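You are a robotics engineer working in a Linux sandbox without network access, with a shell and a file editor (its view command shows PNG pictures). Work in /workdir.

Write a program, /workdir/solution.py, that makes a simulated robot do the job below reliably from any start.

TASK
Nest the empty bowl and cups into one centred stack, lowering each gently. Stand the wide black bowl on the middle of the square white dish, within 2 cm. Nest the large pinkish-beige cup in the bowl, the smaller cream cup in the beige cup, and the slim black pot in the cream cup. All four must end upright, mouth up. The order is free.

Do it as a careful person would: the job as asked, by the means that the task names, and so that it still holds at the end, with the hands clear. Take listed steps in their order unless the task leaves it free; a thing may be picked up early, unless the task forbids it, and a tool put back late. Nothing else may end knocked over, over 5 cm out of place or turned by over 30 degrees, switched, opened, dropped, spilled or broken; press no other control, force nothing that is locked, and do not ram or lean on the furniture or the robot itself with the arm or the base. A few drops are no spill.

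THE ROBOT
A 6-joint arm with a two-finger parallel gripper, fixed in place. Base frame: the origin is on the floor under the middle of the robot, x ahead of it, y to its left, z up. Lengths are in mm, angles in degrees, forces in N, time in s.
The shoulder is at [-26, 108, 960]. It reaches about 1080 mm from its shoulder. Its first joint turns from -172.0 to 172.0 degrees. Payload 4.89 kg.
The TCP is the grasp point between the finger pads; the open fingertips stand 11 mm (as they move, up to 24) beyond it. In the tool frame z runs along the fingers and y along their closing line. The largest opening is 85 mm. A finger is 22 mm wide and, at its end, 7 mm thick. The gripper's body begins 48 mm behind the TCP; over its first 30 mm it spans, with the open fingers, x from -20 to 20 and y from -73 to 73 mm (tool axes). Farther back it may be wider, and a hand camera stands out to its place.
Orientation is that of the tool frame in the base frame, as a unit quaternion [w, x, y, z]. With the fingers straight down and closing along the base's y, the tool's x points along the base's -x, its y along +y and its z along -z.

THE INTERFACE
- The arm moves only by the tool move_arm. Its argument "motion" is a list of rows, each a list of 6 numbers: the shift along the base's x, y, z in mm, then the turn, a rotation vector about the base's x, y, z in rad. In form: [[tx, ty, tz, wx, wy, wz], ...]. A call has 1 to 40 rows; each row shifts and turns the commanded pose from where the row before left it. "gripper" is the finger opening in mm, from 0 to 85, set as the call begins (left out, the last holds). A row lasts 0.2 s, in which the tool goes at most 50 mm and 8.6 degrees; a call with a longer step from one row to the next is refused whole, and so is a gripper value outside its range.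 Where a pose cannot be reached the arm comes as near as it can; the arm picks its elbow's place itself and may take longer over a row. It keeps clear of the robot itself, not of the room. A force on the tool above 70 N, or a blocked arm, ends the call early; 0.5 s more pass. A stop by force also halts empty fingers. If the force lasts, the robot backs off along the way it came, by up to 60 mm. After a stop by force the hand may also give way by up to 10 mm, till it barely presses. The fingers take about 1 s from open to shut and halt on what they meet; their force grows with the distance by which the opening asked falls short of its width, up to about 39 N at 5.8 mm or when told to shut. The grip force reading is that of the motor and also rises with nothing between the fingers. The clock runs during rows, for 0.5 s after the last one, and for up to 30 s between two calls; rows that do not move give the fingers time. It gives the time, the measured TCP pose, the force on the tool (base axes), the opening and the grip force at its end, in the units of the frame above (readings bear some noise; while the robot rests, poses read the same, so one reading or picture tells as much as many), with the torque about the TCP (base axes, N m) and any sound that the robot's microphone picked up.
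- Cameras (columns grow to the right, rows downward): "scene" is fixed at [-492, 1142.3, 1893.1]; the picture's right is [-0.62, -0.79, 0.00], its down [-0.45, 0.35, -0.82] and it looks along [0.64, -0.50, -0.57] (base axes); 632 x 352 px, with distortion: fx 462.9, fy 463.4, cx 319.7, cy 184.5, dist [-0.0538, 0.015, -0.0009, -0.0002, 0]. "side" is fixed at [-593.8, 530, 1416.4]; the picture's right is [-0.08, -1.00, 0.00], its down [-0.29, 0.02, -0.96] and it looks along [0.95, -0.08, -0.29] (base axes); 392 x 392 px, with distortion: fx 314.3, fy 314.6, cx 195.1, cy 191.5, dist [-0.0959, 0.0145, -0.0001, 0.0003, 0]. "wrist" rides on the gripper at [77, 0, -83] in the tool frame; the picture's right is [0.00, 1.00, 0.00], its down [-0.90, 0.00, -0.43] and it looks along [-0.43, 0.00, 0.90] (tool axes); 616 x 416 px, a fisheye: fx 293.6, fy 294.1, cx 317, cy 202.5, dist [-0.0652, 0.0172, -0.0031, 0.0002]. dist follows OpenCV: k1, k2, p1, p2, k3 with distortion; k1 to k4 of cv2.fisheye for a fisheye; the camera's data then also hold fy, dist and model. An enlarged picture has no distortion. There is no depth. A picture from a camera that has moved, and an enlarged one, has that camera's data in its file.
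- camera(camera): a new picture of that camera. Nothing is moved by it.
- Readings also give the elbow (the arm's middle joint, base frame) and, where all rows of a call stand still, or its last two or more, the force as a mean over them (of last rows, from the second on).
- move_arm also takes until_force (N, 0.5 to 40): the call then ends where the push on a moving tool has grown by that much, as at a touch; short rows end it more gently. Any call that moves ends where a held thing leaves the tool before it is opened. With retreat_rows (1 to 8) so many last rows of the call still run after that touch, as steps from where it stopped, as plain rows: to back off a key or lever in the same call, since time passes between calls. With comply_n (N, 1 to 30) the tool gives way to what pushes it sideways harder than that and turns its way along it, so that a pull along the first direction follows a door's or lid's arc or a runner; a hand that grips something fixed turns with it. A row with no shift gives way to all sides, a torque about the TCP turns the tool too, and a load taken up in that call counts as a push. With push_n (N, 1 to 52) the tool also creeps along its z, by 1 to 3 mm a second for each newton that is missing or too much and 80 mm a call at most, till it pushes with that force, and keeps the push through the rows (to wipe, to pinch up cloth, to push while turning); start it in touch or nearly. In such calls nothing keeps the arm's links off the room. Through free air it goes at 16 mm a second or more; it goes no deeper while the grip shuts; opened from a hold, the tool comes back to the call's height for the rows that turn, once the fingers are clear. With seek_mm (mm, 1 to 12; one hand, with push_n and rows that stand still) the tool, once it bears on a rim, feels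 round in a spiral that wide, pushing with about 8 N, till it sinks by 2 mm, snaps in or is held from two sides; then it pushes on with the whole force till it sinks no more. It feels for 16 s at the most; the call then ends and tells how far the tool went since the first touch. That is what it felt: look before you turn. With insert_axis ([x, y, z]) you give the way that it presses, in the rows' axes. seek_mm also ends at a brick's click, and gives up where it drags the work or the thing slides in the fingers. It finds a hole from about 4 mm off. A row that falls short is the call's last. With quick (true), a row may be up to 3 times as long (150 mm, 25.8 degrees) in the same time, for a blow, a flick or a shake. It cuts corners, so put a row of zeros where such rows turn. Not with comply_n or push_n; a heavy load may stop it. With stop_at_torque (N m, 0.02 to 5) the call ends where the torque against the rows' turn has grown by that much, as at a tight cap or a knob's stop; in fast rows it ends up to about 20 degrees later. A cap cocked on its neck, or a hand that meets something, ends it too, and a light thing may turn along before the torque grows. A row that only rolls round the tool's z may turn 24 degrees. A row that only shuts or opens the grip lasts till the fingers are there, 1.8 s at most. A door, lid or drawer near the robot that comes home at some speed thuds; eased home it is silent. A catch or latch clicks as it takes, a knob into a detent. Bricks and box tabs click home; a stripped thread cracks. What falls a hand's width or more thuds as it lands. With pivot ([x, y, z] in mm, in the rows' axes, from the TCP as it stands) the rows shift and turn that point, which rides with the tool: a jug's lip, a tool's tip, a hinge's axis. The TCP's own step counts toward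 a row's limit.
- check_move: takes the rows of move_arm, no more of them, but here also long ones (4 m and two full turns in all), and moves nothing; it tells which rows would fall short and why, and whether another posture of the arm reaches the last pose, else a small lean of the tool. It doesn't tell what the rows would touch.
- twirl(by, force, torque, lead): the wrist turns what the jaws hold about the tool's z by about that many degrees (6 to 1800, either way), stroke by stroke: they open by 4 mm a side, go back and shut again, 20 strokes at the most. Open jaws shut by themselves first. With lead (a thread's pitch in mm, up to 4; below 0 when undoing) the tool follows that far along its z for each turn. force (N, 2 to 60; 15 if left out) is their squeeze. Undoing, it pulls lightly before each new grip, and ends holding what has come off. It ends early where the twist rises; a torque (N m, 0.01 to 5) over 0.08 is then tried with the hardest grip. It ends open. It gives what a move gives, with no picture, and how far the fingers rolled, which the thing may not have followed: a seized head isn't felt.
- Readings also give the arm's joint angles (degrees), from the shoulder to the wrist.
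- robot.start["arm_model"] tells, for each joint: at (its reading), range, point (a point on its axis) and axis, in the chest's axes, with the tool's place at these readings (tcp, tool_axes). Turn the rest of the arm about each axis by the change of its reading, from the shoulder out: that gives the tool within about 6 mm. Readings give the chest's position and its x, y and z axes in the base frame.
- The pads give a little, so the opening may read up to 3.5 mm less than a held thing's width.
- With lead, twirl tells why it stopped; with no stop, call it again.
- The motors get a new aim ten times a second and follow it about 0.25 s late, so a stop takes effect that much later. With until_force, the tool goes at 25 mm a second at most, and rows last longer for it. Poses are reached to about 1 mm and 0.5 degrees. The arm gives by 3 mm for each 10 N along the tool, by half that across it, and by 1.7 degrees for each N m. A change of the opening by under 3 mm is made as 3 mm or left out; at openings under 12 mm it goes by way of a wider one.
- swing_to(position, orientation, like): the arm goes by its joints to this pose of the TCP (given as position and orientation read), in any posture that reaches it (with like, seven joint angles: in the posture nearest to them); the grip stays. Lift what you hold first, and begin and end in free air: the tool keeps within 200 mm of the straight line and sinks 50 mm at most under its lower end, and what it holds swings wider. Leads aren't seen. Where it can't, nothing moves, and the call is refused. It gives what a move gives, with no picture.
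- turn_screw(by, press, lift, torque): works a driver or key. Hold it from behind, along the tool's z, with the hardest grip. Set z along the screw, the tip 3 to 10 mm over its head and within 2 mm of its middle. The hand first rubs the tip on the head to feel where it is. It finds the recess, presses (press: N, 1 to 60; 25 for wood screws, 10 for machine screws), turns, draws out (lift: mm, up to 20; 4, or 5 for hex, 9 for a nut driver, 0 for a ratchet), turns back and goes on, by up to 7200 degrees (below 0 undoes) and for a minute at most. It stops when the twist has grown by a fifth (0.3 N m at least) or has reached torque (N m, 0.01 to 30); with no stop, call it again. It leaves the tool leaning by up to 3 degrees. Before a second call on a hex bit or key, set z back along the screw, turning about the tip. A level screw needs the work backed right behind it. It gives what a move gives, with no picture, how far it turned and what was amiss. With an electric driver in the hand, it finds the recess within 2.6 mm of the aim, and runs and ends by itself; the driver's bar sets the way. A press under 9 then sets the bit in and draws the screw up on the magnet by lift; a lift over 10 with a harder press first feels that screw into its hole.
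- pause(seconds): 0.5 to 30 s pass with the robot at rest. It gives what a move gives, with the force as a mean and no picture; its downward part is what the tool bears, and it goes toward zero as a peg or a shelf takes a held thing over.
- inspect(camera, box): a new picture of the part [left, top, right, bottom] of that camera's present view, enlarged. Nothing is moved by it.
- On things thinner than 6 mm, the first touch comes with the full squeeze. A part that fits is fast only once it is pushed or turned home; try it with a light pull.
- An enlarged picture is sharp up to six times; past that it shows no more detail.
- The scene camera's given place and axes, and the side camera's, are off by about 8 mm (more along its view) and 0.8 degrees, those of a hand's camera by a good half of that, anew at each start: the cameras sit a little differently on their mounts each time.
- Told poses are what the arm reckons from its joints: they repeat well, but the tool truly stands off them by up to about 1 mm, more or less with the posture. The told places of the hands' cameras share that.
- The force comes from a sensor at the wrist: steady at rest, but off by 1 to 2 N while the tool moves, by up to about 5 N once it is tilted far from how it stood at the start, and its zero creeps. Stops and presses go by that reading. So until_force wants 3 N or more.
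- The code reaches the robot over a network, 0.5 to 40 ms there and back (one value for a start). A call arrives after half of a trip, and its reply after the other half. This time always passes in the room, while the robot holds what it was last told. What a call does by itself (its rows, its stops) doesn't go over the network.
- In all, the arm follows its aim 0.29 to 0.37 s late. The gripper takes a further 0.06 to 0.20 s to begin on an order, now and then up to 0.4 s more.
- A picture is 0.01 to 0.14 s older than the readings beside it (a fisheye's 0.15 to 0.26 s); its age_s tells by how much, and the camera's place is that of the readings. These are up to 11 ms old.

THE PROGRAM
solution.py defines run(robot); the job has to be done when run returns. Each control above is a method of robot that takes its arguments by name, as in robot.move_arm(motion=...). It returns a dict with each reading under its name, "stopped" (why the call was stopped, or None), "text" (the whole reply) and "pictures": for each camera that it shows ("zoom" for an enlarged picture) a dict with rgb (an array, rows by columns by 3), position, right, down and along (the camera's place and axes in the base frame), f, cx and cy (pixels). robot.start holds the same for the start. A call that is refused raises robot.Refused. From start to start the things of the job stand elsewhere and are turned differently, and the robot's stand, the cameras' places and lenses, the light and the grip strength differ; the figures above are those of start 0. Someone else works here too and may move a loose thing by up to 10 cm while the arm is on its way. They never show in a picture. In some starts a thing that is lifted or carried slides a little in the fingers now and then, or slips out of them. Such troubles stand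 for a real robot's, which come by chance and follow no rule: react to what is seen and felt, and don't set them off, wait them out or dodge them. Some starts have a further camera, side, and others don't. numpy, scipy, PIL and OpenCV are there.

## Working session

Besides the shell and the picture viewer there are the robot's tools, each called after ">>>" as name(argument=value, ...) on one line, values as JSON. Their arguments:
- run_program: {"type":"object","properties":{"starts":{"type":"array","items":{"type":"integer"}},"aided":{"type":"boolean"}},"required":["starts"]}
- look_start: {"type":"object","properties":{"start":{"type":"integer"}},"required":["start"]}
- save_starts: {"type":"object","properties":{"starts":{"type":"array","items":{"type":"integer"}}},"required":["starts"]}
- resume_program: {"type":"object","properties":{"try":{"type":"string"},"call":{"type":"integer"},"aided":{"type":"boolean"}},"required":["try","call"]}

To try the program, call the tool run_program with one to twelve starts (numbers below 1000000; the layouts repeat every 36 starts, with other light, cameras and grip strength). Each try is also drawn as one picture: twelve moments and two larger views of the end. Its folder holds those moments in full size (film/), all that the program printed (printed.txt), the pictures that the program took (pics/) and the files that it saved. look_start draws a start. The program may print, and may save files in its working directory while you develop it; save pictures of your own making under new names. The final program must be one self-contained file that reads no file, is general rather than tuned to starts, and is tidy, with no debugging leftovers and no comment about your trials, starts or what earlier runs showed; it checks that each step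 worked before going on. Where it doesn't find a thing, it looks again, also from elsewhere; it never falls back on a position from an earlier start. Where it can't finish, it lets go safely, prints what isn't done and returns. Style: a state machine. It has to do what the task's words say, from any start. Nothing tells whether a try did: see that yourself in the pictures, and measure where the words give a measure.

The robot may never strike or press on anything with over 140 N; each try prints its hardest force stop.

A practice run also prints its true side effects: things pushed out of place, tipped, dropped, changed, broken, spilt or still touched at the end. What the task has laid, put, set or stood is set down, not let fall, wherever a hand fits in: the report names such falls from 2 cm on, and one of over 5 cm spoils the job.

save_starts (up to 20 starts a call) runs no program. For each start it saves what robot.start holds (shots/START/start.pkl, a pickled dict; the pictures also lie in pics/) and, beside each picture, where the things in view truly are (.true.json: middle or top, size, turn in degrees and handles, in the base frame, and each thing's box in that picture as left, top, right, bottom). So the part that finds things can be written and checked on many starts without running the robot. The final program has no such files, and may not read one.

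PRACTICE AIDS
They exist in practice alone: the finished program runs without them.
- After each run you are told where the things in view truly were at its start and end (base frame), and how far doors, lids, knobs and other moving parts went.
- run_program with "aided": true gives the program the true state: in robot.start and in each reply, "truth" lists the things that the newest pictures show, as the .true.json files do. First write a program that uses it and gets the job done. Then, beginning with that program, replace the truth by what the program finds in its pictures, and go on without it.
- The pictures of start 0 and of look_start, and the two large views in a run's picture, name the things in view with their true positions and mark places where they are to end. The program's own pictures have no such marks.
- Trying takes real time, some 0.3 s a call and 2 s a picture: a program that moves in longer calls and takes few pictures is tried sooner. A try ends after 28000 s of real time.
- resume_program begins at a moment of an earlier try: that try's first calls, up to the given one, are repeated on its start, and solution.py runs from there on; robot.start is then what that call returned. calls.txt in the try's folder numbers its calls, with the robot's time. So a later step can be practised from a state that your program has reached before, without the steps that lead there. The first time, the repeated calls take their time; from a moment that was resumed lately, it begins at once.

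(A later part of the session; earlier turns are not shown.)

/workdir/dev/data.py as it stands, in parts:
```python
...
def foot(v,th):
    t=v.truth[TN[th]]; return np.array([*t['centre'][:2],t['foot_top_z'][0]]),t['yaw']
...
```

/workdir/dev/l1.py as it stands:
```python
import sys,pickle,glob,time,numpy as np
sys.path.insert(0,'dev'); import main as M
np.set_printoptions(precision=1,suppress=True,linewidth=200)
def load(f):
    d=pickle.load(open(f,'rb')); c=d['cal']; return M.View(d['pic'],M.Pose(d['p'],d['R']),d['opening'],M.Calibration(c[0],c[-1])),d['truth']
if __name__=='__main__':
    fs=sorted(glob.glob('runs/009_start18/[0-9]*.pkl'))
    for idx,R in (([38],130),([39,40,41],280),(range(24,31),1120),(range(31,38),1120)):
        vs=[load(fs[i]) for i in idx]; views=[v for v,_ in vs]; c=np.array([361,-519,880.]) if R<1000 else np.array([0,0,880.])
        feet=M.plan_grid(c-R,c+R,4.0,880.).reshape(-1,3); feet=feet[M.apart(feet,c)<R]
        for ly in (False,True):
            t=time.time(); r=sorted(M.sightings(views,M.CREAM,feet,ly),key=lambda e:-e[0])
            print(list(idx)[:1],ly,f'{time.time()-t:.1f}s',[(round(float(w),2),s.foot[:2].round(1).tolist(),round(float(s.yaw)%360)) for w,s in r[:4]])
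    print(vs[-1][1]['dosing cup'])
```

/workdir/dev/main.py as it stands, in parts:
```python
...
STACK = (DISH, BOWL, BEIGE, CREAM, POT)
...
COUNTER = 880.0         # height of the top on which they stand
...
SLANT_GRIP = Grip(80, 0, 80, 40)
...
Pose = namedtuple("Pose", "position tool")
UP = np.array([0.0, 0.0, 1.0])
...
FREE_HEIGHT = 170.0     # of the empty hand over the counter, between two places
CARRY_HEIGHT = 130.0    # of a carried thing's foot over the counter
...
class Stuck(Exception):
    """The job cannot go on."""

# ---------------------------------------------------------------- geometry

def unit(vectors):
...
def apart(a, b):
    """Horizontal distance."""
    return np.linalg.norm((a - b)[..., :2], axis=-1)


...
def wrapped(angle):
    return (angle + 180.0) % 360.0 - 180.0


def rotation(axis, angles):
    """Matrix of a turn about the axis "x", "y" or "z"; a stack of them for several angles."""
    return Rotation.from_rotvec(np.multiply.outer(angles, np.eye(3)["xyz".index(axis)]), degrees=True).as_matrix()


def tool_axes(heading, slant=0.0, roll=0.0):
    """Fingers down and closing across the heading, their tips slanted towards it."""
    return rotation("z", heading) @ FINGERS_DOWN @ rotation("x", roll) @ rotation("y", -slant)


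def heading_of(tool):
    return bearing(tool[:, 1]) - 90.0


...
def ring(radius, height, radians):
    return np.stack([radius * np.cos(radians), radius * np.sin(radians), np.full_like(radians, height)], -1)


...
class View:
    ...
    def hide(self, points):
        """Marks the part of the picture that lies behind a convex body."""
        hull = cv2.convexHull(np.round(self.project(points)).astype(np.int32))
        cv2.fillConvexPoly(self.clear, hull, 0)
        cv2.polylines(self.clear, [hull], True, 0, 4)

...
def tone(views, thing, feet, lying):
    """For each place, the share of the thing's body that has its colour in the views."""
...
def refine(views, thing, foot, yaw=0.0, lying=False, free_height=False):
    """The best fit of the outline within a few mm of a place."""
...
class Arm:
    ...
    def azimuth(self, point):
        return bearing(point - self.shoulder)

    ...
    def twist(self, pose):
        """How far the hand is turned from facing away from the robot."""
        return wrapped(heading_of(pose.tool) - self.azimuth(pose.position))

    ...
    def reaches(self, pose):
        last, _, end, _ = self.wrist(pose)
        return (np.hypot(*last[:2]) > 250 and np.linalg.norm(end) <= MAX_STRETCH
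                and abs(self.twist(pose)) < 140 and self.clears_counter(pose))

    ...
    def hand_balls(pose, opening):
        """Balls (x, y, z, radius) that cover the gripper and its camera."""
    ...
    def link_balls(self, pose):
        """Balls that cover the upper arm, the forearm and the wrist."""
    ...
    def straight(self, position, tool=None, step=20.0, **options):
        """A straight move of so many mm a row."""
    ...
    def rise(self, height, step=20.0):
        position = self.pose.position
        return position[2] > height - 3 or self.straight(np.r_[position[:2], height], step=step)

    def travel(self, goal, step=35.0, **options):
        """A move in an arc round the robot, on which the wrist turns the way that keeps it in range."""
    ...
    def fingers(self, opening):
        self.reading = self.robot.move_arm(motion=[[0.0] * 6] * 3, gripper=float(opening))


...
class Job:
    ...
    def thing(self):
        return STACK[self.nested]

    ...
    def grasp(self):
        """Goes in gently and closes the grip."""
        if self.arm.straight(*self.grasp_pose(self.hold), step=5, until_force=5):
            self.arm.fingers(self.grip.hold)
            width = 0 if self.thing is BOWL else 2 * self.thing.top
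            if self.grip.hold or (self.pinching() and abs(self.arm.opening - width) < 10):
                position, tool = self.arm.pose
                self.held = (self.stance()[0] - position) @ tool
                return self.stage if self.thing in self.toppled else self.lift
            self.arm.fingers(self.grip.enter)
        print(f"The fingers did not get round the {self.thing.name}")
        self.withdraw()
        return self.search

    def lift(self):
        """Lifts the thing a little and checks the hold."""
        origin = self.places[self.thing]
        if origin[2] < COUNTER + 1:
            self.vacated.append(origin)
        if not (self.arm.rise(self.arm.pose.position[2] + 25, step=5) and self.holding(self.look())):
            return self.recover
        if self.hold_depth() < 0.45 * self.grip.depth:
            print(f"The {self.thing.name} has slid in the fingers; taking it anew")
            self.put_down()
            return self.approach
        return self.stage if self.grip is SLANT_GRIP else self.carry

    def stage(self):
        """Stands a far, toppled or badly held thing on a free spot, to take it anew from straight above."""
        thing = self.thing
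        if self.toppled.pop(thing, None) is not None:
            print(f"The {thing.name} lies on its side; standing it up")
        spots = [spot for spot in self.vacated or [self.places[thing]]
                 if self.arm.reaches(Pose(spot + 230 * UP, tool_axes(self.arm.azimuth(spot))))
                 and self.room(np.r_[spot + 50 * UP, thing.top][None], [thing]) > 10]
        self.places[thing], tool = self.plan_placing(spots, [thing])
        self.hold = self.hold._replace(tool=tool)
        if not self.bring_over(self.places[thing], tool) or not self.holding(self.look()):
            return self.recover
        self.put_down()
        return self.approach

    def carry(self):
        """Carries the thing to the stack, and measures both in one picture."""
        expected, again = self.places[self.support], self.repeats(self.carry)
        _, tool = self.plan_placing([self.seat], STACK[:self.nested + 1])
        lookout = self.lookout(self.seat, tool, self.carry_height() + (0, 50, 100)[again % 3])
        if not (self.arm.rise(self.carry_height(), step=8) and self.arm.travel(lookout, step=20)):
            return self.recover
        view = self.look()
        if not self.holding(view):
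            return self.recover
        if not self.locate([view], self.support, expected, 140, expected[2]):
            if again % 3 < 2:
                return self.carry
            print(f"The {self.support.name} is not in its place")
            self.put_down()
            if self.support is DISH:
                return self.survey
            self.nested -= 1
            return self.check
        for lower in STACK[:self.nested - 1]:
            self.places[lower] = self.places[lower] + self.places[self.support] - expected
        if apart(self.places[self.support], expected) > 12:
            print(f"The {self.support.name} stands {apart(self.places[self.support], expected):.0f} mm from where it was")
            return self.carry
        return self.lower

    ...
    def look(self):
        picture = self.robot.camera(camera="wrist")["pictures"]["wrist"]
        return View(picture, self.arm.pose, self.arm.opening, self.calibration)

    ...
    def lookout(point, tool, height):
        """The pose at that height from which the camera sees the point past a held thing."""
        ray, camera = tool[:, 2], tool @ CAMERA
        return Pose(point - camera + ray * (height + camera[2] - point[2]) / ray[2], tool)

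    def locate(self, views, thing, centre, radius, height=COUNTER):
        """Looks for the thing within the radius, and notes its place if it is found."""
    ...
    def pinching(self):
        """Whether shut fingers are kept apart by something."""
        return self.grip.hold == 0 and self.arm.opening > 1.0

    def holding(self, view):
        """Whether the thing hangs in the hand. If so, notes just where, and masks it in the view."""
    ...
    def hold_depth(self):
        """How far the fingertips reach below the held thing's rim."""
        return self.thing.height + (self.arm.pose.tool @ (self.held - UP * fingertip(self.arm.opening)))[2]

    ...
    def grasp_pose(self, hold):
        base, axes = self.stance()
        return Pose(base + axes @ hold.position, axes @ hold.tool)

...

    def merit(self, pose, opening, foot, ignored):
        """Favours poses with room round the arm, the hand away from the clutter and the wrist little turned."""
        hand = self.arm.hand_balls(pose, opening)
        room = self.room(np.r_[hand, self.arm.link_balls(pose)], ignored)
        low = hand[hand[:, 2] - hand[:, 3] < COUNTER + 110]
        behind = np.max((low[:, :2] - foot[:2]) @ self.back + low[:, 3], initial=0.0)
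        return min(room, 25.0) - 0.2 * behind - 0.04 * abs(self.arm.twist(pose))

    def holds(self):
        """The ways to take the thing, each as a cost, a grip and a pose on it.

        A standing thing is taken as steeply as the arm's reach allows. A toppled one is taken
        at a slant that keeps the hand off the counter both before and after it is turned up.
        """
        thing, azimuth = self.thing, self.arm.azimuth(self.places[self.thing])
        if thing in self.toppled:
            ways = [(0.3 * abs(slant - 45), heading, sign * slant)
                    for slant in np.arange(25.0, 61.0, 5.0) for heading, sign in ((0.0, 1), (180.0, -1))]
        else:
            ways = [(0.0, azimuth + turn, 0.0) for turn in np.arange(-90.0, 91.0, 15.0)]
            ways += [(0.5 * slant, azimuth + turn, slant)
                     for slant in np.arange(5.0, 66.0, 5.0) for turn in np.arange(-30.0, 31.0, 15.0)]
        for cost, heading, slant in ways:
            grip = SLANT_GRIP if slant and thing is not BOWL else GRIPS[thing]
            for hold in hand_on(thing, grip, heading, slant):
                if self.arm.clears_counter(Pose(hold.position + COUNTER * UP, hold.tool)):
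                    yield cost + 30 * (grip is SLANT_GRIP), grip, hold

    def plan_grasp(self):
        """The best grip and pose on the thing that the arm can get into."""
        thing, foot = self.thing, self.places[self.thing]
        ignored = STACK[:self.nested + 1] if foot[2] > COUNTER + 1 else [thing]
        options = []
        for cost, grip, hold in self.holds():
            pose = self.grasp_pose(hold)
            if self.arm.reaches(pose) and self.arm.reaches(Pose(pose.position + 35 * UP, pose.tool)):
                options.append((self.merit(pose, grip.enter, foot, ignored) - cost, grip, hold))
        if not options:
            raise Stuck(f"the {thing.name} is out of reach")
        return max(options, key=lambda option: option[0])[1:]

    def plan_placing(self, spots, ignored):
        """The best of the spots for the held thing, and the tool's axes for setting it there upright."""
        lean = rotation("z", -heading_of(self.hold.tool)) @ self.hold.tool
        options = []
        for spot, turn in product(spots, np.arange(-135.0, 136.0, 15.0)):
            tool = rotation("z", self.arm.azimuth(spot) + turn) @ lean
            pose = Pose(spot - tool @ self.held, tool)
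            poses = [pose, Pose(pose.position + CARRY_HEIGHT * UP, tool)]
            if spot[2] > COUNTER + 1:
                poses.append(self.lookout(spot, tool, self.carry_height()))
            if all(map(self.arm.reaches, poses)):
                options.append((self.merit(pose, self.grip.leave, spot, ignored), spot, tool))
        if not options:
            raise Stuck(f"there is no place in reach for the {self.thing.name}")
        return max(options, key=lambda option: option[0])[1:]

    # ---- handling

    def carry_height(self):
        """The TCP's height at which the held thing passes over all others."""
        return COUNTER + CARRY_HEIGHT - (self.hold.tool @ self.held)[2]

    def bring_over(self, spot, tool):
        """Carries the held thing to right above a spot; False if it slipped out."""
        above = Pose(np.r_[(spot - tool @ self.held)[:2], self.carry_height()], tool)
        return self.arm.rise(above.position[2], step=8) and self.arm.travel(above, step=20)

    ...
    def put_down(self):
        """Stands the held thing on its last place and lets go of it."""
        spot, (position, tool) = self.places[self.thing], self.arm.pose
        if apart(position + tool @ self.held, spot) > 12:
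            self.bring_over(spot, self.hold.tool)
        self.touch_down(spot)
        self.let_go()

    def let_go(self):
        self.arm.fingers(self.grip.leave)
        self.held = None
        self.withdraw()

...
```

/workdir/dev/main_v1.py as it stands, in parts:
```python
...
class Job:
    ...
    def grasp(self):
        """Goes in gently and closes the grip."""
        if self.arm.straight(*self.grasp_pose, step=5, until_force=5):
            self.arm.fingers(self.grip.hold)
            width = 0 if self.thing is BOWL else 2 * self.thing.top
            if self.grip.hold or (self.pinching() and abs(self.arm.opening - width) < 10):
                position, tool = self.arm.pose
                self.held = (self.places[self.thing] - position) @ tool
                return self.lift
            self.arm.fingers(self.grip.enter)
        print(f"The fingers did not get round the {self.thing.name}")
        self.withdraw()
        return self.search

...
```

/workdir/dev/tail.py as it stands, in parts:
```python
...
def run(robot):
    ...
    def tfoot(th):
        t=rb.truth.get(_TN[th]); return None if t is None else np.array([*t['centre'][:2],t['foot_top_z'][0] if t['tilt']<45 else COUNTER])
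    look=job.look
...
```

>>> run_program(starts=[40,43,46], aided=true)

```text
start 40: the program ran to its end; ended at 249 s after 108 calls; force stops 0; side effects: none; picture: runs/013_start40/film.png
truly, at the start (base frame, mm): tint bowl middle [558.0, 499.0, 910.0], turned -2.0 degrees; pill dish middle [450.0, 357.0, 887.0], turned 94.0 degrees; brush cup middle [613.0, 304.0, 928.0], turned 150.0 degrees; tint bowl top [558.0, 499.0, 885.0], turned -2.0 degrees; dosing cup middle [422.0, 214.0, 918.0], turned 62.0 degrees; brush cup top [613.0, 304.0, 885.0], turned 150.0 degrees; brush pot middle [422.0, 768.0, 930.0], turned 82.0 degrees; dosing cup top [422.0, 214.0, 885.0], turned 62.0 degrees
truly, at the end (base frame, mm): tint bowl middle [451.0, 357.0, 914.0], turned -6.0 degrees; pill dish middle [450.0, 357.0, 887.0], turned 94.0 degrees; brush cup middle [452.0, 356.0, 937.0], turned 164.0 degrees; tint bowl top [451.0, 357.0, 889.0], turned -6.0 degrees; dosing cup middle [452.0, 357.0, 932.0], turned 71.0 degrees; brush cup top [452.0, 356.0, 894.0], turned 164.0 degrees; brush pot middle [453.0, 357.0, 949.0], turned 85.0 degrees; dosing cup top [452.0, 357.0, 899.0], turned 71.0 degrees; felt bit middle [698.0, 412.0, 893.0], turned to -0.0 degrees (shut 0.0, open 360.0); nail buffer switch middle [698.0, 294.0, 911.0], slid to 0.0 (shut 0.0, open 13.0); nail buffer middle [698.0, 323.0, 893.0], turned -90.0 degrees; press-on nail holder middle [678.0, 530.0, 894.0], turned -90.0 degrees; nail lamp start button middle [693.0, 665.0, 968.0], slid to -0.0 (shut 0.0, open 3.0); press-on nail holder middle [733.0, 530.0, 894.0], turned -90.0 degrees; make-up mirror head middle [928.0, 430.0, 1090.0], turned to 0.0 degrees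 (shut 0.0, open 30.0); powder compact lid middle [803.0, 280.0, 895.0], turned to -0.0 degrees (shut 0.0, open 125.0)
truly, parts that move: felt bit turns from 0 (shut) to 360 (open) degrees: -0 at the start, -0 to -0 on the way, -0 at the end; nail buffer switch slides from 0 (shut) to 13 (open) mm: 0 at the start, 0 to 0 on the way, 0 at the end; nail lamp start button slides from 0 (shut) to 3 (open) mm: -0 at the start, -0 to -0 on the way, -0 at the end; powder compact lid turns from 0 (shut) to 125 (open) degrees: -0 at the start, -0 to -0 on the way, -0 at the end; heated hair brush switch slides from 0 (shut) to 13 (open) mm: -0 at the start, -0 to -0 on the way, 0 at the end; brush washer start button slides from 0 (shut) to 3 (open) mm: -0 at the start, -0 to -0 on the way, -0 at the end; hair dryer switch slides from 0 (shut) to 13 (open) mm: 0 at the start, 0 to 0 on the way, 0 at the end; safety outlet reset button slides from 0 (shut) to 3 (open) mm: -0 at the start, -0 to -0 on the way, -0 at the end

start 43: the program ran to its end; ended at 245 s after 106 calls; force stops 0; side effects: p pot tipped; picture: runs/013_start43/film.png
truly, at the start (base frame, mm): tint bowl middle [447.0, 579.0, 910.0], turned -69.0 degrees; pill dish middle [478.0, 329.0, 887.0], turned 158.0 degrees; brush cup middle [450.0, 41.0, 928.0], turned 173.0 degrees; tint bowl top [447.0, 579.0, 885.0], turned -69.0 degrees; dosing cup middle [417.0, -50.0, 918.0], turned 73.0 degrees; brush cup top [450.0, 41.0, 885.0], turned 173.0 degrees; brush pot middle [606.0, 609.0, 930.0], turned -2.0 degrees; dosing cup top [417.0, -50.0, 885.0], turned 73.0 degrees
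truly, at the end (base frame, mm): tint bowl middle [478.0, 329.0, 914.0], turned -73.0 degrees; pill dish middle [478.0, 329.0, 887.0], turned 158.0 degrees; brush cup middle [478.0, 328.0, 937.0], turned 169.0 degrees; tint bowl top [478.0, 329.0, 889.0], turned -73.0 degrees; dosing cup middle [478.0, 328.0, 932.0], turned 76.0 degrees; brush cup top [478.0, 328.0, 894.0], turned 169.0 degrees; brush pot middle [598.0, 676.0, 900.0], turned 8.0 degrees; dosing cup top [478.0, 328.0, 899.0], turned 76.0 degrees; nail lamp start button middle [693.0, 615.0, 968.0], slid to -0.0 (shut 0.0, open 3.0); press-on nail holder middle [678.0, 480.0, 894.0], turned -90.0 degrees; nail lamp middle [723.0, 660.0, 922.0], turned -90.0 degrees; press-on nail holder middle [733.0, 480.0, 894.0], turned -90.0 degrees; felt bit middle [698.0, 362.0, 893.0], turned to -0.0 degrees (shut 0.0, open 360.0); nail polish cap middle [696.0, 815.0, 936.0], turned -63.0 degrees; nail polish bottle middle [696.0, 815.0, 905.0], turned -63.0 degrees; wax warmer dial middle [854.0, 665.0, 918.0], turned to 0.0 degrees (shut 0.0, open 240.0)
truly, parts that move: nail lamp start button slides from 0 (shut) to 3 (open) mm: -0 at the start, -0 to -0 on the way, -0 at the end; felt bit turns from 0 (shut) to 360 (open) degrees: -0 at the start, -0 to -0 on the way, -0 at the end; nail buffer switch slides from 0 (shut) to 13 (open) mm: 0 at the start, 0 to 0 on the way, 0 at the end; powder compact lid turns from 0 (shut) to 125 (open) degrees: -0 at the start, -0 to -0 on the way, -0 at the end; heated hair brush switch slides from 0 (shut) to 13 (open) mm: -0 at the start, -0 to -0 on the way, -0 at the end; brush washer start button slides from 0 (shut) to 3 (open) mm: -0 at the start, -0 to -0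 on the way, -0 at the end; hair dryer switch slides from 0 (shut) to 13 (open) mm: 0 at the start, 0 to 0 on the way, 0 at the end; safety outlet reset button slides from 0 (shut) to 3 (open) mm: -0 at the start, -0 to -0 on the way, -0 at the end

start 46: the program ran to its end; ended at 294 s after 125 calls; force stops 0; side effects: none; picture: runs/013_start46/film.png
truly, at the start (base frame, mm): tint bowl middle [496.0, 512.0, 910.0], turned 72.0 degrees; pill dish middle [409.0, 270.0, 887.0], turned -64.0 degrees; brush cup middle [428.0, 94.0, 928.0], turned 162.0 degrees; tint bowl top [496.0, 512.0, 885.0], turned 72.0 degrees; dosing cup middle [390.0, -216.0, 918.0], turned -72.0 degrees; brush cup top [428.0, 94.0, 885.0], turned 162.0 degrees; brush pot middle [466.0, 799.0, 930.0], turned 20.0 degrees; dosing cup top [390.0, -216.0, 885.0], turned -72.0 degrees
truly, at the end (base frame, mm): tint bowl middle [410.0, 270.0, 914.0], turned 56.0 degrees; pill dish middle [409.0, 270.0, 887.0], turned -64.0 degrees; brush cup middle [410.0, 270.0, 937.0], turned 167.0 degrees; tint bowl top [410.0, 270.0, 889.0], turned 56.0 degrees; dosing cup middle [411.0, 270.0, 932.0], turned -63.0 degrees; brush cup top [410.0, 270.0, 894.0], turned 167.0 degrees; brush pot middle [411.0, 270.0, 949.0], turned -21.0 degrees; dosing cup top [411.0, 270.0, 899.0], turned -63.0 degrees; felt bit middle [648.0, 312.0, 893.0], turned to -0.0 degrees (shut 0.0, open 360.0); nail buffer switch middle [648.0, 194.0, 911.0], slid to 0.0 (shut 0.0, open 13.0); press-on nail holder middle [628.0, 430.0, 894.0], turned -90.0 degrees; nail buffer middle [648.0, 223.0, 893.0], turned -90.0 degrees; nail lamp start button middle [643.0, 565.0, 968.0], slid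 to -0.0 (shut 0.0, open 3.0); press-on nail holder middle [683.0, 430.0, 894.0], turned -90.0 degrees; make-up mirror head middle [878.0, 330.0, 1090.0], turned to 0.0 degrees (shut 0.0, open 30.0); powder compact lid middle [753.0, 180.0, 895.0], turned to -0.0 degrees (shut 0.0, open 125.0)
truly, parts that move: nail lamp start button slides from 0 (shut) to 3 (open) mm: -0 at the start, -0 to -0 on the way, -0 at the end; felt bit turns from 0 (shut) to 360 (open) degrees: -0 at the start, -0 to -0 on the way, -0 at the end; nail buffer switch slides from 0 (shut) to 13 (open) mm: 0 at the start, 0 to 0 on the way, 0 at the end; powder compact lid turns from 0 (shut) to 125 (open) degrees: -0 at the start, -0 to -0 on the way, -0 at the end; make-up mirror head turns from 0 (shut) to 30 (open) degrees: 0 at the start, 0 to 0 on the way, 0 at the end; heated hair brush switch slides from 0 (shut) to 13 (open) mm: -0 at the start, -0 to -0 on the way, -0 at the end; brush washer start button slides from 0 (shut) to 3 (open) mm: -0 at the start, -0 to -0 on the way, -0 at the end; scrub disc turns from 0 (shut) to 360 (open) degrees: -0 at the start, -0 to -0 on the way, -0 at the end
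```

```bash
cd /workdir && for s in 40 43 46; do echo "== $s"; grep -v -e "from the middle" -e "blbowl" -e "lift_" -e carry_ -e lower_ -e check_ -e "grasp_.*lift" runs/013_start$s/log.txt | cut -c1-170; done
```

```text
== 40
   (toppled beige cup towards 292 rel -97 )
The beige cup is not as it was last seen; coming in anew
[119.2] approach_becup    -> approach  p [ 612.7  305.1 1071.2] op 85.3 place err [0.2 0.6 0. ] true [637. 246. 880.] tilt 0  cpu 0.1 
[122.8] approach_becup    -> grasp     p [ 636.2  246.9 1007.3] op 84.8 place err [-0.2  0.8  0. ] true [637. 246. 880.] tilt 0  cpu 0.2 
   (toppled cream cup towards 18 rel -12 )
The cream cup is not as it was last seen; coming in anew
[174.3] approach_crcup    -> approach  p [ 421.8  214.3 1071.1] op 9.9 place err [-0.2  1.1  0. ] true [471. 229. 880.] tilt 0  cpu 0.2 
[177.9] approach_crcup    -> grasp     p [470.2 230.1 994.7] op 9.9 place err [-0.2  0.8  0. ] true [471. 229. 880.] tilt 0  cpu 0.2 
   (too far to topple)
[215.4] approach_blpot    -> grasp     p [ 420.6  768.5 1018. ] op 66.0 place err [-0.8  0.8  0. ] true [422. 768. 880.] tilt 0  cpu 0.2 
Done: the bowl, both cups and the pot are nested on the dish
[249.4] finish_blpot      -> None      p [ 508.9  409.4 1180. ] op 56.7  cpu 0.0 
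== 43
   (toppled beige cup towards 304 rel -62 )
The beige cup is not as it was last seen; coming in anew
[118.9] approach_becup    -> approach  p [ 449.9   40.7 1070.8] op 85.3 place err [-1.  -0.8  0. ] true [522. -23. 880.] tilt 0  cpu 0.1 
[122.8] approach_becup    -> grasp     p [ 520.9  -24.  1007.2] op 85.3 place err [-0.8 -0.5  0. ] true [522. -23. 880.] tilt 0  cpu 0.2 
   (toppled cream cup towards 34 rel 42 )
The cream cup is not as it was last seen; coming in anew
[176.1] approach_crcup    -> approach  p [ 416.   -50.3 1071.1] op 10.0 place err [-1.8  0.   0. ] true [460. -20. 880.] tilt 0  cpu 0.1 
[179.7] approach_crcup    -> grasp     p [458.6 -20.2 993.9] op 10.0 place err [-1.8  0.   0. ] true [460. -20. 880.] tilt 0  cpu 0.2 
   (toppled black pot towards 100 rel 52 )
[229.1] approach_blpot    -> search    p [ 605.9  607.5 1096.6] op 65.9 place err [  8.  -68.5   0. ] true [598. 676. 880.] tilt 89  cpu 0.1 
[242.2] search_blpot      -> approach  p [ 566.1  563.2 1119.8] op 65.9 place err [-0.2 -2.2  0. ] true [598. 676. 880.] tilt 89 98.25 cpu 1.4 
Stopped, because the black pot is out of reach. Not nested: black pot
== 46
   (toppled beige cup towards 256 rel -118 )
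The beige cup is not as it was last seen; coming in anew
[121.0] approach_becup    -> approach  p [ 428.2   94.4 1070.7] op 84.8 place err [0.  0.2 0. ] true [413.  33. 880.] tilt 0  cpu 0.1 
[124.5] approach_becup    -> grasp     p [ 413.8   33.2 1006.3] op 84.8 place err [0.3 0.2 0. ] true [413.  33. 880.] tilt 0  cpu 0.2 
   (toppled cream cup towards 264 rel -63 )
The cream cup is not as it was last seen; coming in anew
[175.2] approach_crcup    -> approach  p [ 389.9 -216.1 1070.9] op 9.9 place err [ 0.  -0.6  0. ] true [ 384. -267.  880.] tilt 0  cpu 0.1 
[178.8] approach_crcup    -> grasp     p [ 384.3 -267.1  993.7] op 9.9 place err [ 0.  -0.1  0. ] true [ 384. -267.  880.] tilt 0  cpu 0.2 
   (too far to topple)
[220.2] approach_blpot    -> grasp     p [ 456.8  792.8 1017.3] op 80.1 place err [0.  0.2 0. ] true [466. 799. 880.] tilt 0  cpu 0.2 
[256.5] stage_blpot       -> approach  p [ 399.9   34.8 1030.3] op 80.1  cpu 0.2 
[261.1] approach_blpot    -> grasp     p [ 413.2   32.2 1018. ] op 66.0 place err [0.3 0.4 0. ] true [413.  32. 880.] tilt 0  cpu 0.2 
Done: the bowl, both cups and the pot are nested on the dish
[293.5] finish_blpot      -> None      p [ 472.8  316.8 1180.9] op 56.4  cpu 0.0 
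```

```bash
cd /workdir && python3 - <<'E'
s=open('dev/main.py').read()
def rep(a,b,n=1):
    global s
    assert s.count(a)==n,(a,s.count(a))
    s=s.replace(a,b)
def between(a,b,new):
    global s
    i=s.index(a); j=s.index(b,i)
    s=s[:i]+new+s[j:]
rep('''                return self.stage if self.thing in self.toppled else self.lift
''','''                return self.lift
''')
between('    def lift(self):','    def carry(self):','''    def lift(self):
        """Lifts the thing a little and checks the hold."""
        origin, lay = self.places[self.thing], self.toppled.pop(self.thing, None) is not None
        if lay:
            print(f"The {self.thing.name} lay on its side; turning it up")
        elif origin[2] < COUNTER + 1:
            self.vacated.append(origin)
        if not (self.arm.rise(self.arm.pose.position[2] + 25, step=5)
                and (self.pinching() if lay else self.holding(self.look()))):
            return self.recover
        if self.hold_depth() < 0.45 * self.grip.depth:
            print(f"The {self.thing.name} has slid in the fingers; taking it anew")
            self.put_down()
            return self.approach
        return self.stage if self.grip is SLANT_GRIP else self.carry

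    def stage(self):
        """Stands a slanted or badly held thing on a free spot, to take it anew from straight above."""
        spots = [spot for spot in self.vacated + [self.places[self.thing]]
                 if self.arm.reaches(Pose(spot + 230 * UP, tool_axes(self.arm.azimuth(spot))))
                 and self.room(np.r_[spot + 50 * UP, self.thing.top][None], [self.thing]) > 10]
        spot, tool = self.plan_placing(spots)
        self.places[self.thing] = spot
        if not self.bring_over(spot, tool) or not self.holding(self.look()):
            return self.recover
        self.put_down()
        return self.approach

''')
rep('self.plan_placing([self.seat], STACK[:self.nested + 1])','self.plan_placing([self.seat])')
rep('''        return self.thing.height + (self.arm.pose.tool @ (self.held''','''        return self.thing.height + (self.hold.tool @ (self.held''')
between('    def merit(self','    def holds(self','''    def merit(self, pose, opening, foot):
        """Favours poses with room round the arm, the hand away from the clutter and the wrist little turned."""
        hand = self.arm.hand_balls(pose, opening)
        ignored = STACK[:self.nested + 1] if foot[2] > COUNTER + 1 else [self.thing]
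        room = self.room(np.r_[hand, self.arm.link_balls(pose)], ignored)
        low = hand[hand[:, 2] - hand[:, 3] < COUNTER + 110]
        behind = np.max((low[:, :2] - foot[:2]) @ self.back + low[:, 3], initial=0.0)
        return min(room, 25.0) - 0.2 * behind - 0.04 * abs(self.arm.twist(pose)) if room > -8 else -np.inf

''')
between('    def plan_grasp(self','    # ---- handling','''    def plan_grasp(self):
        """The best grip and pose on the thing that the arm can get into."""
        options = []
        for cost, grip, hold in self.holds():
            pose = self.grasp_pose(hold)
            if self.arm.reaches(pose) and self.arm.reaches(Pose(pose.position + 35 * UP, pose.tool)):
                options.append((self.merit(pose, grip.enter, self.places[self.thing]) - cost, grip, hold))
        return best_of(options, f"the hand cannot get at the {self.thing.name}")

    def plan_placing(self, spots, headroom=CARRY_HEIGHT):
        """The best of the spots for the held thing, and the tool's axes for setting it there upright."""
        lean = rotation("z", -heading_of(self.hold.tool)) @ self.hold.tool
        options = []
        for spot, turn in product(spots, np.arange(-135.0, 136.0, 15.0)):
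            tool = rotation("z", self.arm.azimuth(spot) + turn) @ lean
            pose = Pose(spot - tool @ self.held, tool)
            poses = [pose, Pose(pose.position + headroom * UP, tool)]
            if spot[2] > COUNTER + 1:
                poses.append(self.lookout(spot, tool, self.carry_height()))
            if all(map(self.arm.reaches, poses)):
                options.append((self.merit(pose, self.grip.leave, spot), spot, tool))
        return best_of(options, f"there is no place in reach for the {self.thing.name}")

''')
rep('''            self.bring_over(spot, self.hold.tool)
''','''            self.bring_over(*self.plan_placing([spot], headroom=0.0))
''')
rep('''# ---------------------------------------------------------------- geometry
''','''def best_of(options, reason):
    """The option whose first entry is highest, without that entry; Stuck if none is possible."""
    options = [option for option in options if option[0] > -np.inf]
    if not options:
        raise Stuck(reason)
    return max(options, key=lambda option: option[0])[1:]


# ---------------------------------------------------------------- geometry
''')
open('dev/main.py','w').write(s)
E
cat > dev/topple.py <<'E'

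_done=set()
def SCENARIO(job,rb,name,th):
    """lay each thing on its side just before it is first approached"""
    if name!='approach' or th in _done: return
    arm=job.arm; f=job.places[th]
    if apart(f,arm.shoulder)>790: return
    _done.add(th)
    rng=np.random.default_rng(int(abs(f[0]*7+f[1]*13)))
    arm.rise(COUNTER+FREE_HEIGHT)
    arm.travel(Pose(f+190*UP,tool_axes(arm.azimuth(f))),gripper=85.0)
    job.locate([job.look()],th,f,130); f=job.places[th]
    for k in range(100):
        yaw=rng.uniform(0,360); job.toppled[th]=yaw
        if job.room(np.r_[f+20*UP,th.height/2+5][None],[th])<0: break
        try:
            job.grip,job.hold=job.plan_grasp(); lie=job.grasp_pose(job.hold); job.toppled.clear()
            job.held=-job.hold.position@job.hold.tool
            _,tool=job.plan_placing([f])
        except Stuck: continue
        p=f-tool@job.held; s=p-80*tool[:,2]
        arm.travel(Pose(np.r_[s[:2],COUNTER+190],tool),gripper=float(job.grip.enter)); arm.straight(s); arm.straight(p,step=8); arm.fingers(0)
        arm.rise(COUNTER+190); arm.travel(Pose(np.r_[lie.position[:2],COUNTER+190],lie.tool),step=20); arm.straight(lie.position+3*UP,step=8)
        job.let_go(); arm.rise(COUNTER+190); job.vacated.append(f)
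        print('   (laid',th.name,'towards',round(yaw),'rel',round(wrapped(yaw-arm.azimuth(f))),')'); return
    job.toppled.clear(); job.held=None; print('   (could not lay',th.name,')')
E
cat dev/main.py dev/tail.py dev/topple.py > solution.py; python3 -c "import solution"
```

```text
(no output)
```

>>> run_program(starts=[46,47,52], aided=true)

```text
start 46: the program ran to its end; ended at 592 s after 228 calls; force stops 0; side effects: none; picture: runs/014_start46/film.png
truly, at the start (base frame, mm): tint bowl middle [496.0, 512.0, 910.0], turned 72.0 degrees; pill dish middle [409.0, 270.0, 887.0], turned -64.0 degrees; brush cup middle [428.0, 94.0, 928.0], turned 162.0 degrees; tint bowl top [496.0, 512.0, 885.0], turned 72.0 degrees; dosing cup middle [390.0, -216.0, 918.0], turned -72.0 degrees; brush cup top [428.0, 94.0, 885.0], turned 162.0 degrees; brush pot middle [466.0, 799.0, 930.0], turned 20.0 degrees; dosing cup top [390.0, -216.0, 885.0], turned -72.0 degrees
truly, at the end (base frame, mm): tint bowl middle [410.0, 270.0, 914.0], turned 53.0 degrees; pill dish middle [409.0, 270.0, 887.0], turned -64.0 degrees; brush cup middle [411.0, 268.0, 937.0], turned -176.0 degrees; tint bowl top [410.0, 270.0, 889.0], turned 53.0 degrees; dosing cup middle [410.0, 268.0, 932.0], turned -83.0 degrees; brush cup top [411.0, 268.0, 894.0], turned -176.0 degrees; brush pot middle [409.0, 269.0, 949.0], turned -5.0 degrees; dosing cup top [410.0, 268.0, 899.0], turned -83.0 degrees; felt bit middle [648.0, 312.0, 893.0], turned to -0.0 degrees (shut 0.0, open 360.0); nail buffer switch middle [648.0, 194.0, 911.0], slid to 0.0 (shut 0.0, open 13.0); press-on nail holder middle [628.0, 430.0, 894.0], turned -90.0 degrees; nail buffer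 middle [648.0, 223.0, 893.0], turned -90.0 degrees; nail lamp start button middle [643.0, 565.0, 968.0], slid to -0.0 (shut 0.0, open 3.0); press-on nail holder middle [683.0, 430.0, 894.0], turned -90.0 degrees; make-up mirror head middle [878.0, 330.0, 1090.0], turned to 0.0 degrees (shut 0.0, open 30.0); powder compact lid middle [753.0, 180.0, 895.0], turned to -0.0 degrees (shut 0.0, open 125.0)
truly, parts that move: nail lamp start button slides from 0 (shut) to 3 (open) mm: -0 at the start, -0 to -0 on the way, -0 at the end; felt bit turns from 0 (shut) to 360 (open) degrees: -0 at the start, -0 to -0 on the way, -0 at the end; nail buffer switch slides from 0 (shut) to 13 (open) mm: 0 at the start, 0 to 0 on the way, 0 at the end; powder compact lid turns from 0 (shut) to 125 (open) degrees: -0 at the start, -0 to -0 on the way, -0 at the end; make-up mirror head turns from 0 (shut) to 30 (open) degrees: 0 at the start, 0 to 0 on the way, 0 at the end; heated hair brush switch slides from 0 (shut) to 13 (open) mm: -0 at the start, -0 to -0 on the way, -0 at the end; brush washer start button slides from 0 (shut) to 3 (open) mm: -0 at the start, -0 to -0 on the way, -0 at the end; scrub disc turns from 0 (shut) to 360 (open) degrees: -0 at the start, -0 to -0 on the way, -0 at the end

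start 47: the program ran to its end; ended at 563 s after 226 calls; force stops 0; side effects: none; picture: runs/014_start47/film.png
truly, at the start (base frame, mm): tint bowl middle [447.0, 422.0, 910.0], turned -134.0 degrees; pill dish middle [595.0, 248.0, 887.0], turned 88.0 degrees; brush cup middle [449.0, 163.0, 928.0], turned 72.0 degrees; tint bowl top [447.0, 422.0, 885.0], turned -134.0 degrees; dosing cup middle [423.0, -79.0, 918.0], turned 82.0 degrees; brush cup top [449.0, 163.0, 885.0], turned 72.0 degrees; brush pot middle [612.0, 666.0, 930.0], turned -151.0 degrees; dosing cup top [423.0, -79.0, 885.0], turned 82.0 degrees
truly, at the end (base frame, mm): tint bowl middle [596.0, 248.0, 914.0], turned -157.0 degrees; pill dish middle [595.0, 248.0, 887.0], turned 88.0 degrees; brush cup middle [596.0, 249.0, 937.0], turned 76.0 degrees; tint bowl top [596.0, 248.0, 889.0], turned -157.0 degrees; dosing cup middle [597.0, 249.0, 932.0], turned 121.0 degrees; brush cup top [596.0, 249.0, 894.0], turned 76.0 degrees; brush pot middle [598.0, 249.0, 949.0], turned -126.0 degrees; dosing cup top [597.0, 249.0, 899.0], turned 121.0 degrees; nail buffer switch middle [698.0, 244.0, 911.0], slid to 0.0 (shut 0.0, open 13.0); nail buffer middle [698.0, 273.0, 893.0], turned -90.0 degrees; make-up mirror head middle [928.0, 380.0, 1090.0], turned to 0.0 degrees (shut 0.0, open 30.0); felt bit middle [698.0, 362.0, 893.0], turned to -0.0 degrees (shut 0.0, open 360.0); powder compact lid middle [803.0, 230.0, 895.0], turned to -0.0 degrees (shut 0.0, open 125.0); powder compact middle [803.0, 230.0, 885.0], turned -82.0 degrees; press-on nail holder middle [678.0, 480.0, 894.0], turned -90.0 degrees; press-on nail holder middle [733.0, 480.0, 894.0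], turned -90.0 degrees
truly, parts that move: nail lamp start button slides from 0 (shut) to 3 (open) mm: -0 at the start, -0 to -0 on the way, -0 at the end; felt bit turns from 0 (shut) to 360 (open) degrees: -0 at the start, -0 to -0 on the way, -0 at the end; nail buffer switch slides from 0 (shut) to 13 (open) mm: 0 at the start, 0 to 0 on the way, 0 at the end; powder compact lid turns from 0 (shut) to 125 (open) degrees: -0 at the start, -0 to -0 on the way, -0 at the end; heated hair brush switch slides from 0 (shut) to 13 (open) mm: -0 at the start, -0 to -0 on the way, -0 at the end; brush washer start button slides from 0 (shut) to 3 (open) mm: -0 at the start, -0 to -0 on the way, -0 at the end; hair dryer switch slides from 0 (shut) to 13 (open) mm: 0 at the start, 0 to 0 on the way, 0 at the end; safety outlet test button slides from 0 (shut) to 3 (open) mm: -0 at the start, -0 to -0 on the way, -0 at the end

start 52: the program ran to its end; ended at 565 s after 227 calls; force stops 0; side effects: none; picture: runs/014_start52/film.png
truly, at the start (base frame, mm): tint bowl middle [551.0, 466.0, 910.0], turned 152.0 degrees; pill dish middle [476.0, 281.0, 887.0], turned 178.0 degrees; brush cup middle [539.0, 103.0, 928.0], turned -136.0 degrees; dosing cup middle [582.0, 228.0, 918.0], turned 112.0 degrees; brush cup top [539.0, 103.0, 885.0], turned -136.0 degrees; brush pot middle [571.0, 751.0, 930.0], turned -63.0 degrees; dosing cup top [582.0, 228.0, 885.0], turned 112.0 degrees
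truly, at the end (base frame, mm): tint bowl middle [477.0, 282.0, 914.0], turned 129.0 degrees; pill dish middle [476.0, 280.0, 887.0], turned 178.0 degrees; brush cup middle [478.0, 281.0, 937.0], turned -121.0 degrees; tint bowl top [477.0, 282.0, 889.0], turned 129.0 degrees; dosing cup middle [477.0, 281.0, 932.0], turned 22.0 degrees; brush cup top [478.0, 281.0, 894.0], turned -121.0 degrees; brush pot middle [477.0, 279.0, 949.0], turned -121.0 degrees; dosing cup top [477.0, 281.0, 899.0], turned 22.0 degrees; felt bit middle [698.0, 312.0, 893.0], turned to -0.0 degrees (shut 0.0, open 360.0); press-on nail holder middle [678.0, 430.0, 894.0], turned -90.0 degrees; nail buffer switch middle [698.0, 194.0, 911.0], slid to 0.0 (shut 0.0, open 13.0); nail buffer middle [698.0, 223.0, 893.0], turned -90.0 degrees; nail lamp start button middle [693.0, 565.0, 968.0], slid to -0.0 (shut 0.0, open 3.0); press-on nail holder middle [733.0, 430.0, 894.0], turned -90.0 degrees; make-up mirror head middle [928.0, 330.0, 1090.0], turned to 0.0 degrees (shut 0.0, open 30.0); powder compact lid middle [803.0, 180.0, 895.0], turned to -0.0 degrees (shut 0.0, open 125.0)
truly, parts that move: nail lamp start button slides from 0 (shut) to 3 (open) mm: -0 at the start, -0 to -0 on the way, -0 at the end; felt bit turns from 0 (shut) to 360 (open) degrees: -0 at the start, -0 to -0 on the way, -0 at the end; nail buffer switch slides from 0 (shut) to 13 (open) mm: 0 at the start, 0 to 0 on the way, 0 at the end; powder compact lid turns from 0 (shut) to 125 (open) degrees: -0 at the start, -0 to -0 on the way, -0 at the end; make-up mirror head turns from 0 (shut) to 30 (open) degrees: 0 at the start, 0 to 0 on the way, 0 at the end; brush washer start button slides from 0 (shut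) to 3 (open) mm: -0 at the start, -0 to -0 on the way, -0 at the end; heated hair brush switch slides from 0 (shut) to 13 (open) mm: -0 at the start, -0 to -0 on the way, -0 at the end; scrub disc turns from 0 (shut) to 360 (open) degrees: -0 at the start, -0 to -0 on the way, -0 at the end
```

```bash
cd /workdir && for s in 46 47 52; do echo "== $s"; grep -e "^ *(" -e "^The" -e "^Look" -e "^Stop" -e "search_" runs/014_start$s/log.txt | grep -v "from the middle" | sed -e 's/p \[[^]]*\] op [0-9.]*//' | cut -c1-130; done
```

```text
== 46
   (laid black bowl towards 130 rel 81 )
The black bowl is not as it was last seen; coming in anew
   (laid beige cup towards 119 rel 105 )
[188.9] search_becup      -> approach   place err [-0.7  0.7  0. ] true [428.  93. 880.] tilt 87 119.25 cpu 2.7 
The beige cup lay on its side; turning it up
   (laid cream cup towards 16 rel 49 )
[319.6] search_crcup      -> approach   place err [-0.5 -0.1  0. ] true [ 390. -213.  880.] tilt 88 16.5 cpu 6.7 
The cream cup lay on its side; turning it up
   (laid black pot towards 139 rel 124 )
[506.0] search_blpot      -> approach   place err [-0.5 -0.1  0. ] true [426.  96. 880.] tilt 89 139.125 cpu 2.0 
The black pot lay on its side; turning it up
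== 47
   (laid black bowl towards 287 rel -121 )
The black bowl is not as it was last seen; coming in anew
   (laid beige cup towards 30 rel 7 )
[178.4] search_becup      -> approach   place err [ 0.5 -0.2  0. ] true [420. 137. 880.] tilt 87 28.875 cpu 5.5 
The beige cup lay on its side; turning it up
   (laid cream cup towards 211 rel -136 )
[309.1] search_crcup      -> approach   place err [ 0.  -0.7  0. ] true [424. -85. 880.] tilt 87 212.25 cpu 6.6 
The cream cup lay on its side; turning it up
   (laid black pot towards 291 rel -57 )
[487.3] search_blpot      -> approach   place err [ 0.3 -0.9  0. ] true [420. -82. 880.] tilt 88 290.25 cpu 1.9 
The black pot lay on its side; turning it up
== 52
   (laid black bowl towards 138 rel 95 )
The black bowl is not as it was last seen; coming in anew
   (laid beige cup towards 26 rel 14 )
[188.6] search_becup      -> approach   place err [-0.2  0.6  0. ] true [542. 102. 880.] tilt 87 26.625 cpu 7.2 
The beige cup lay on its side; turning it up
   (laid cream cup towards 343 rel -40 )
[318.5] search_crcup      -> approach   place err [-0.5  1.1  0. ] true [581. 226. 880.] tilt 88 343.125 cpu 8.4 
The cream cup lay on its side; turning it up
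   (laid black pot towards 63 rel 51 )
[485.4] search_blpot      -> approach   place err [-0.2  1.1  0. ] true [533. 105. 880.] tilt 88 64.5 cpu 2.2 
The black pot lay on its side; turning it up
```

```bash
cd /workdir && cat > dev/m1.py <<'E'
from l1 import *
from collections import defaultdict
import os
TN={M.DISH:'pill dish',M.BOWL:'tint bowl',M.BEIGE:'brush cup',M.CREAM:'dosing cup',M.POT:'brush pot'}
K={'blbowl':M.BOWL,'becup':M.BEIGE,'crcup':M.CREAM,'blpot':M.POT}
res=defaultdict(list)
def one(v,T,th,tag,f,fh=False):
    t=T.get(TN[th])
    if not t or t['tilt']>10: return
    foot=np.array([*t['centre'][:2],t['foot_top_z'][0]]); s=M.refine([v],th,foot,t['yaw'] if th is M.DISH else 0.,free_height=fh)
    res[tag,th.name].append((round(float(s.score),2),round(float(s.shown),2),round(float(M.tone([v],th,s.foot[None],False)[0]),2),f[5:-4])); return s
for pat in sys.argv[1:]:
  for f in sorted(glob.glob(f'runs/{pat}/[0-9]*.pkl')):
    _,st,k=os.path.basename(f)[:-4].split('_')
    if st in('survey','search'): continue
    v,T=load(f); th=K[k]
    s=one(v,T,th,st,f,st in('lift','carry','stage'))
    if st=='carry' and s:
        a=np.linspace(0,6.28,32); v.hide(s.foot+np.r_[M.ring(th.base,0.,a),M.ring(th.top,th.height,a)])
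        one(v,T,M.STACK[M.STACK.index(th)-1],'support',f)
for k,r in sorted(res.items()):
    print(k,len(r),'score',min(r)[0],np.median([x[0] for x in r]),min(r)[3],'shown',min(x[1] for x in r),'tone',min(x[2] for x in r),min(r,key=lambda x:x[2])[3])
E
python3 dev/m1.py '009*' '012*' '013*'
```

```text
('approach', 'beige cup') 50 score 0.34 0.455 012_start43/13_approach_becup shown 0.84 tone 0.79 012_start45/15_approach_becup
('approach', 'black bowl') 60 score 0.33 0.4 012_start43/08_approach_blbowl shown 0.57 tone 0.82 012_start47/09_approach_blbowl
('approach', 'black pot') 68 score 0.28 0.36 009_start14/32_approach_blpot shown 1.0 tone 0.45 012_start43/23_approach_blpot
('approach', 'cream cup') 45 score 0.37 0.48 012_start47/21_approach_crcup shown 0.68 tone 0.78 009_start14/24_approach_crcup
('carry', 'beige cup') 21 score 0.34 0.38 012_start52/15_carry_becup shown 0.71 tone 0.73 009_start18/15_carry_becup
('carry', 'black bowl') 21 score 0.29 0.36 009_start14/10_carry_blbowl shown 0.67 tone 0.78 009_start24/13_carry_blbowl
('carry', 'black pot') 19 score 0.27 0.33 012_start49/32_carry_blpot shown 0.72 tone 0.55 012_start40/25_carry_blpot
('carry', 'cream cup') 20 score 0.28 0.39 009_start12/23_carry_crcup shown 0.53 tone 0.42 012_start47/23_carry_crcup
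('check', 'beige cup') 24 score 0.0 0.58 013_start46/19_check_becup shown 0.0 tone 0.0 013_start46/19_check_becup
('check', 'black bowl') 24 score 0.36 0.44 012_start49/14_check_blbowl shown 0.82 tone 0.91 009_start0/11_check_blbowl
('check', 'black pot') 19 score 0.27 0.37 012_start49/33_check_blpot shown 1.0 tone 0.91 009_start0/30_check_blpot
('check', 'cream cup') 21 score 0.0 0.44 013_start43/26_check_crcup shown 0.0 tone 0.0 013_start43/26_check_crcup
('lift', 'beige cup') 22 score 0.31 0.365 012_start49/17_lift_becup shown 0.71 tone 0.73 012_start45/17_lift_becup
('lift', 'black bowl') 21 score 0.27 0.35 009_start14/09_lift_blbowl shown 0.67 tone 0.75 012_start39/12_lift_blbowl
('lift', 'black pot') 34 score 0.27 0.32 012_start49/31_lift_blpot shown 0.65 tone 0.45 012_start40/24_lift_blpot
('lift', 'cream cup') 21 score 0.29 0.37 012_start46/19_lift_crcup shown 0.53 tone 0.5 012_start43/19_lift_crcup
('stage', 'black pot') 15 score 0.31 0.37 009_start14/31_stage_blpot shown 0.61 tone 0.91 009_start0/25_stage_blpot
('support', 'beige cup') 20 score 0.54 0.6 012_start49/23_carry_crcup shown 1.0 tone 0.83 012_start47/23_carry_crcup
('support', 'black bowl') 21 score 0.35 0.43 012_start49/18_carry_becup shown 1.0 tone 0.91 009_start0/15_carry_becup
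('support', 'cream cup') 19 score 0.39 0.45 009_start14/35_carry_blpot shown 1.0 tone 0.91 009_start0/29_carry_blpot
('support', 'white dish') 21 score 0.52 0.57 012_start49/13_carry_blbowl shown 0.95 tone 0.91 009_start0/10_carry_blbowl
```

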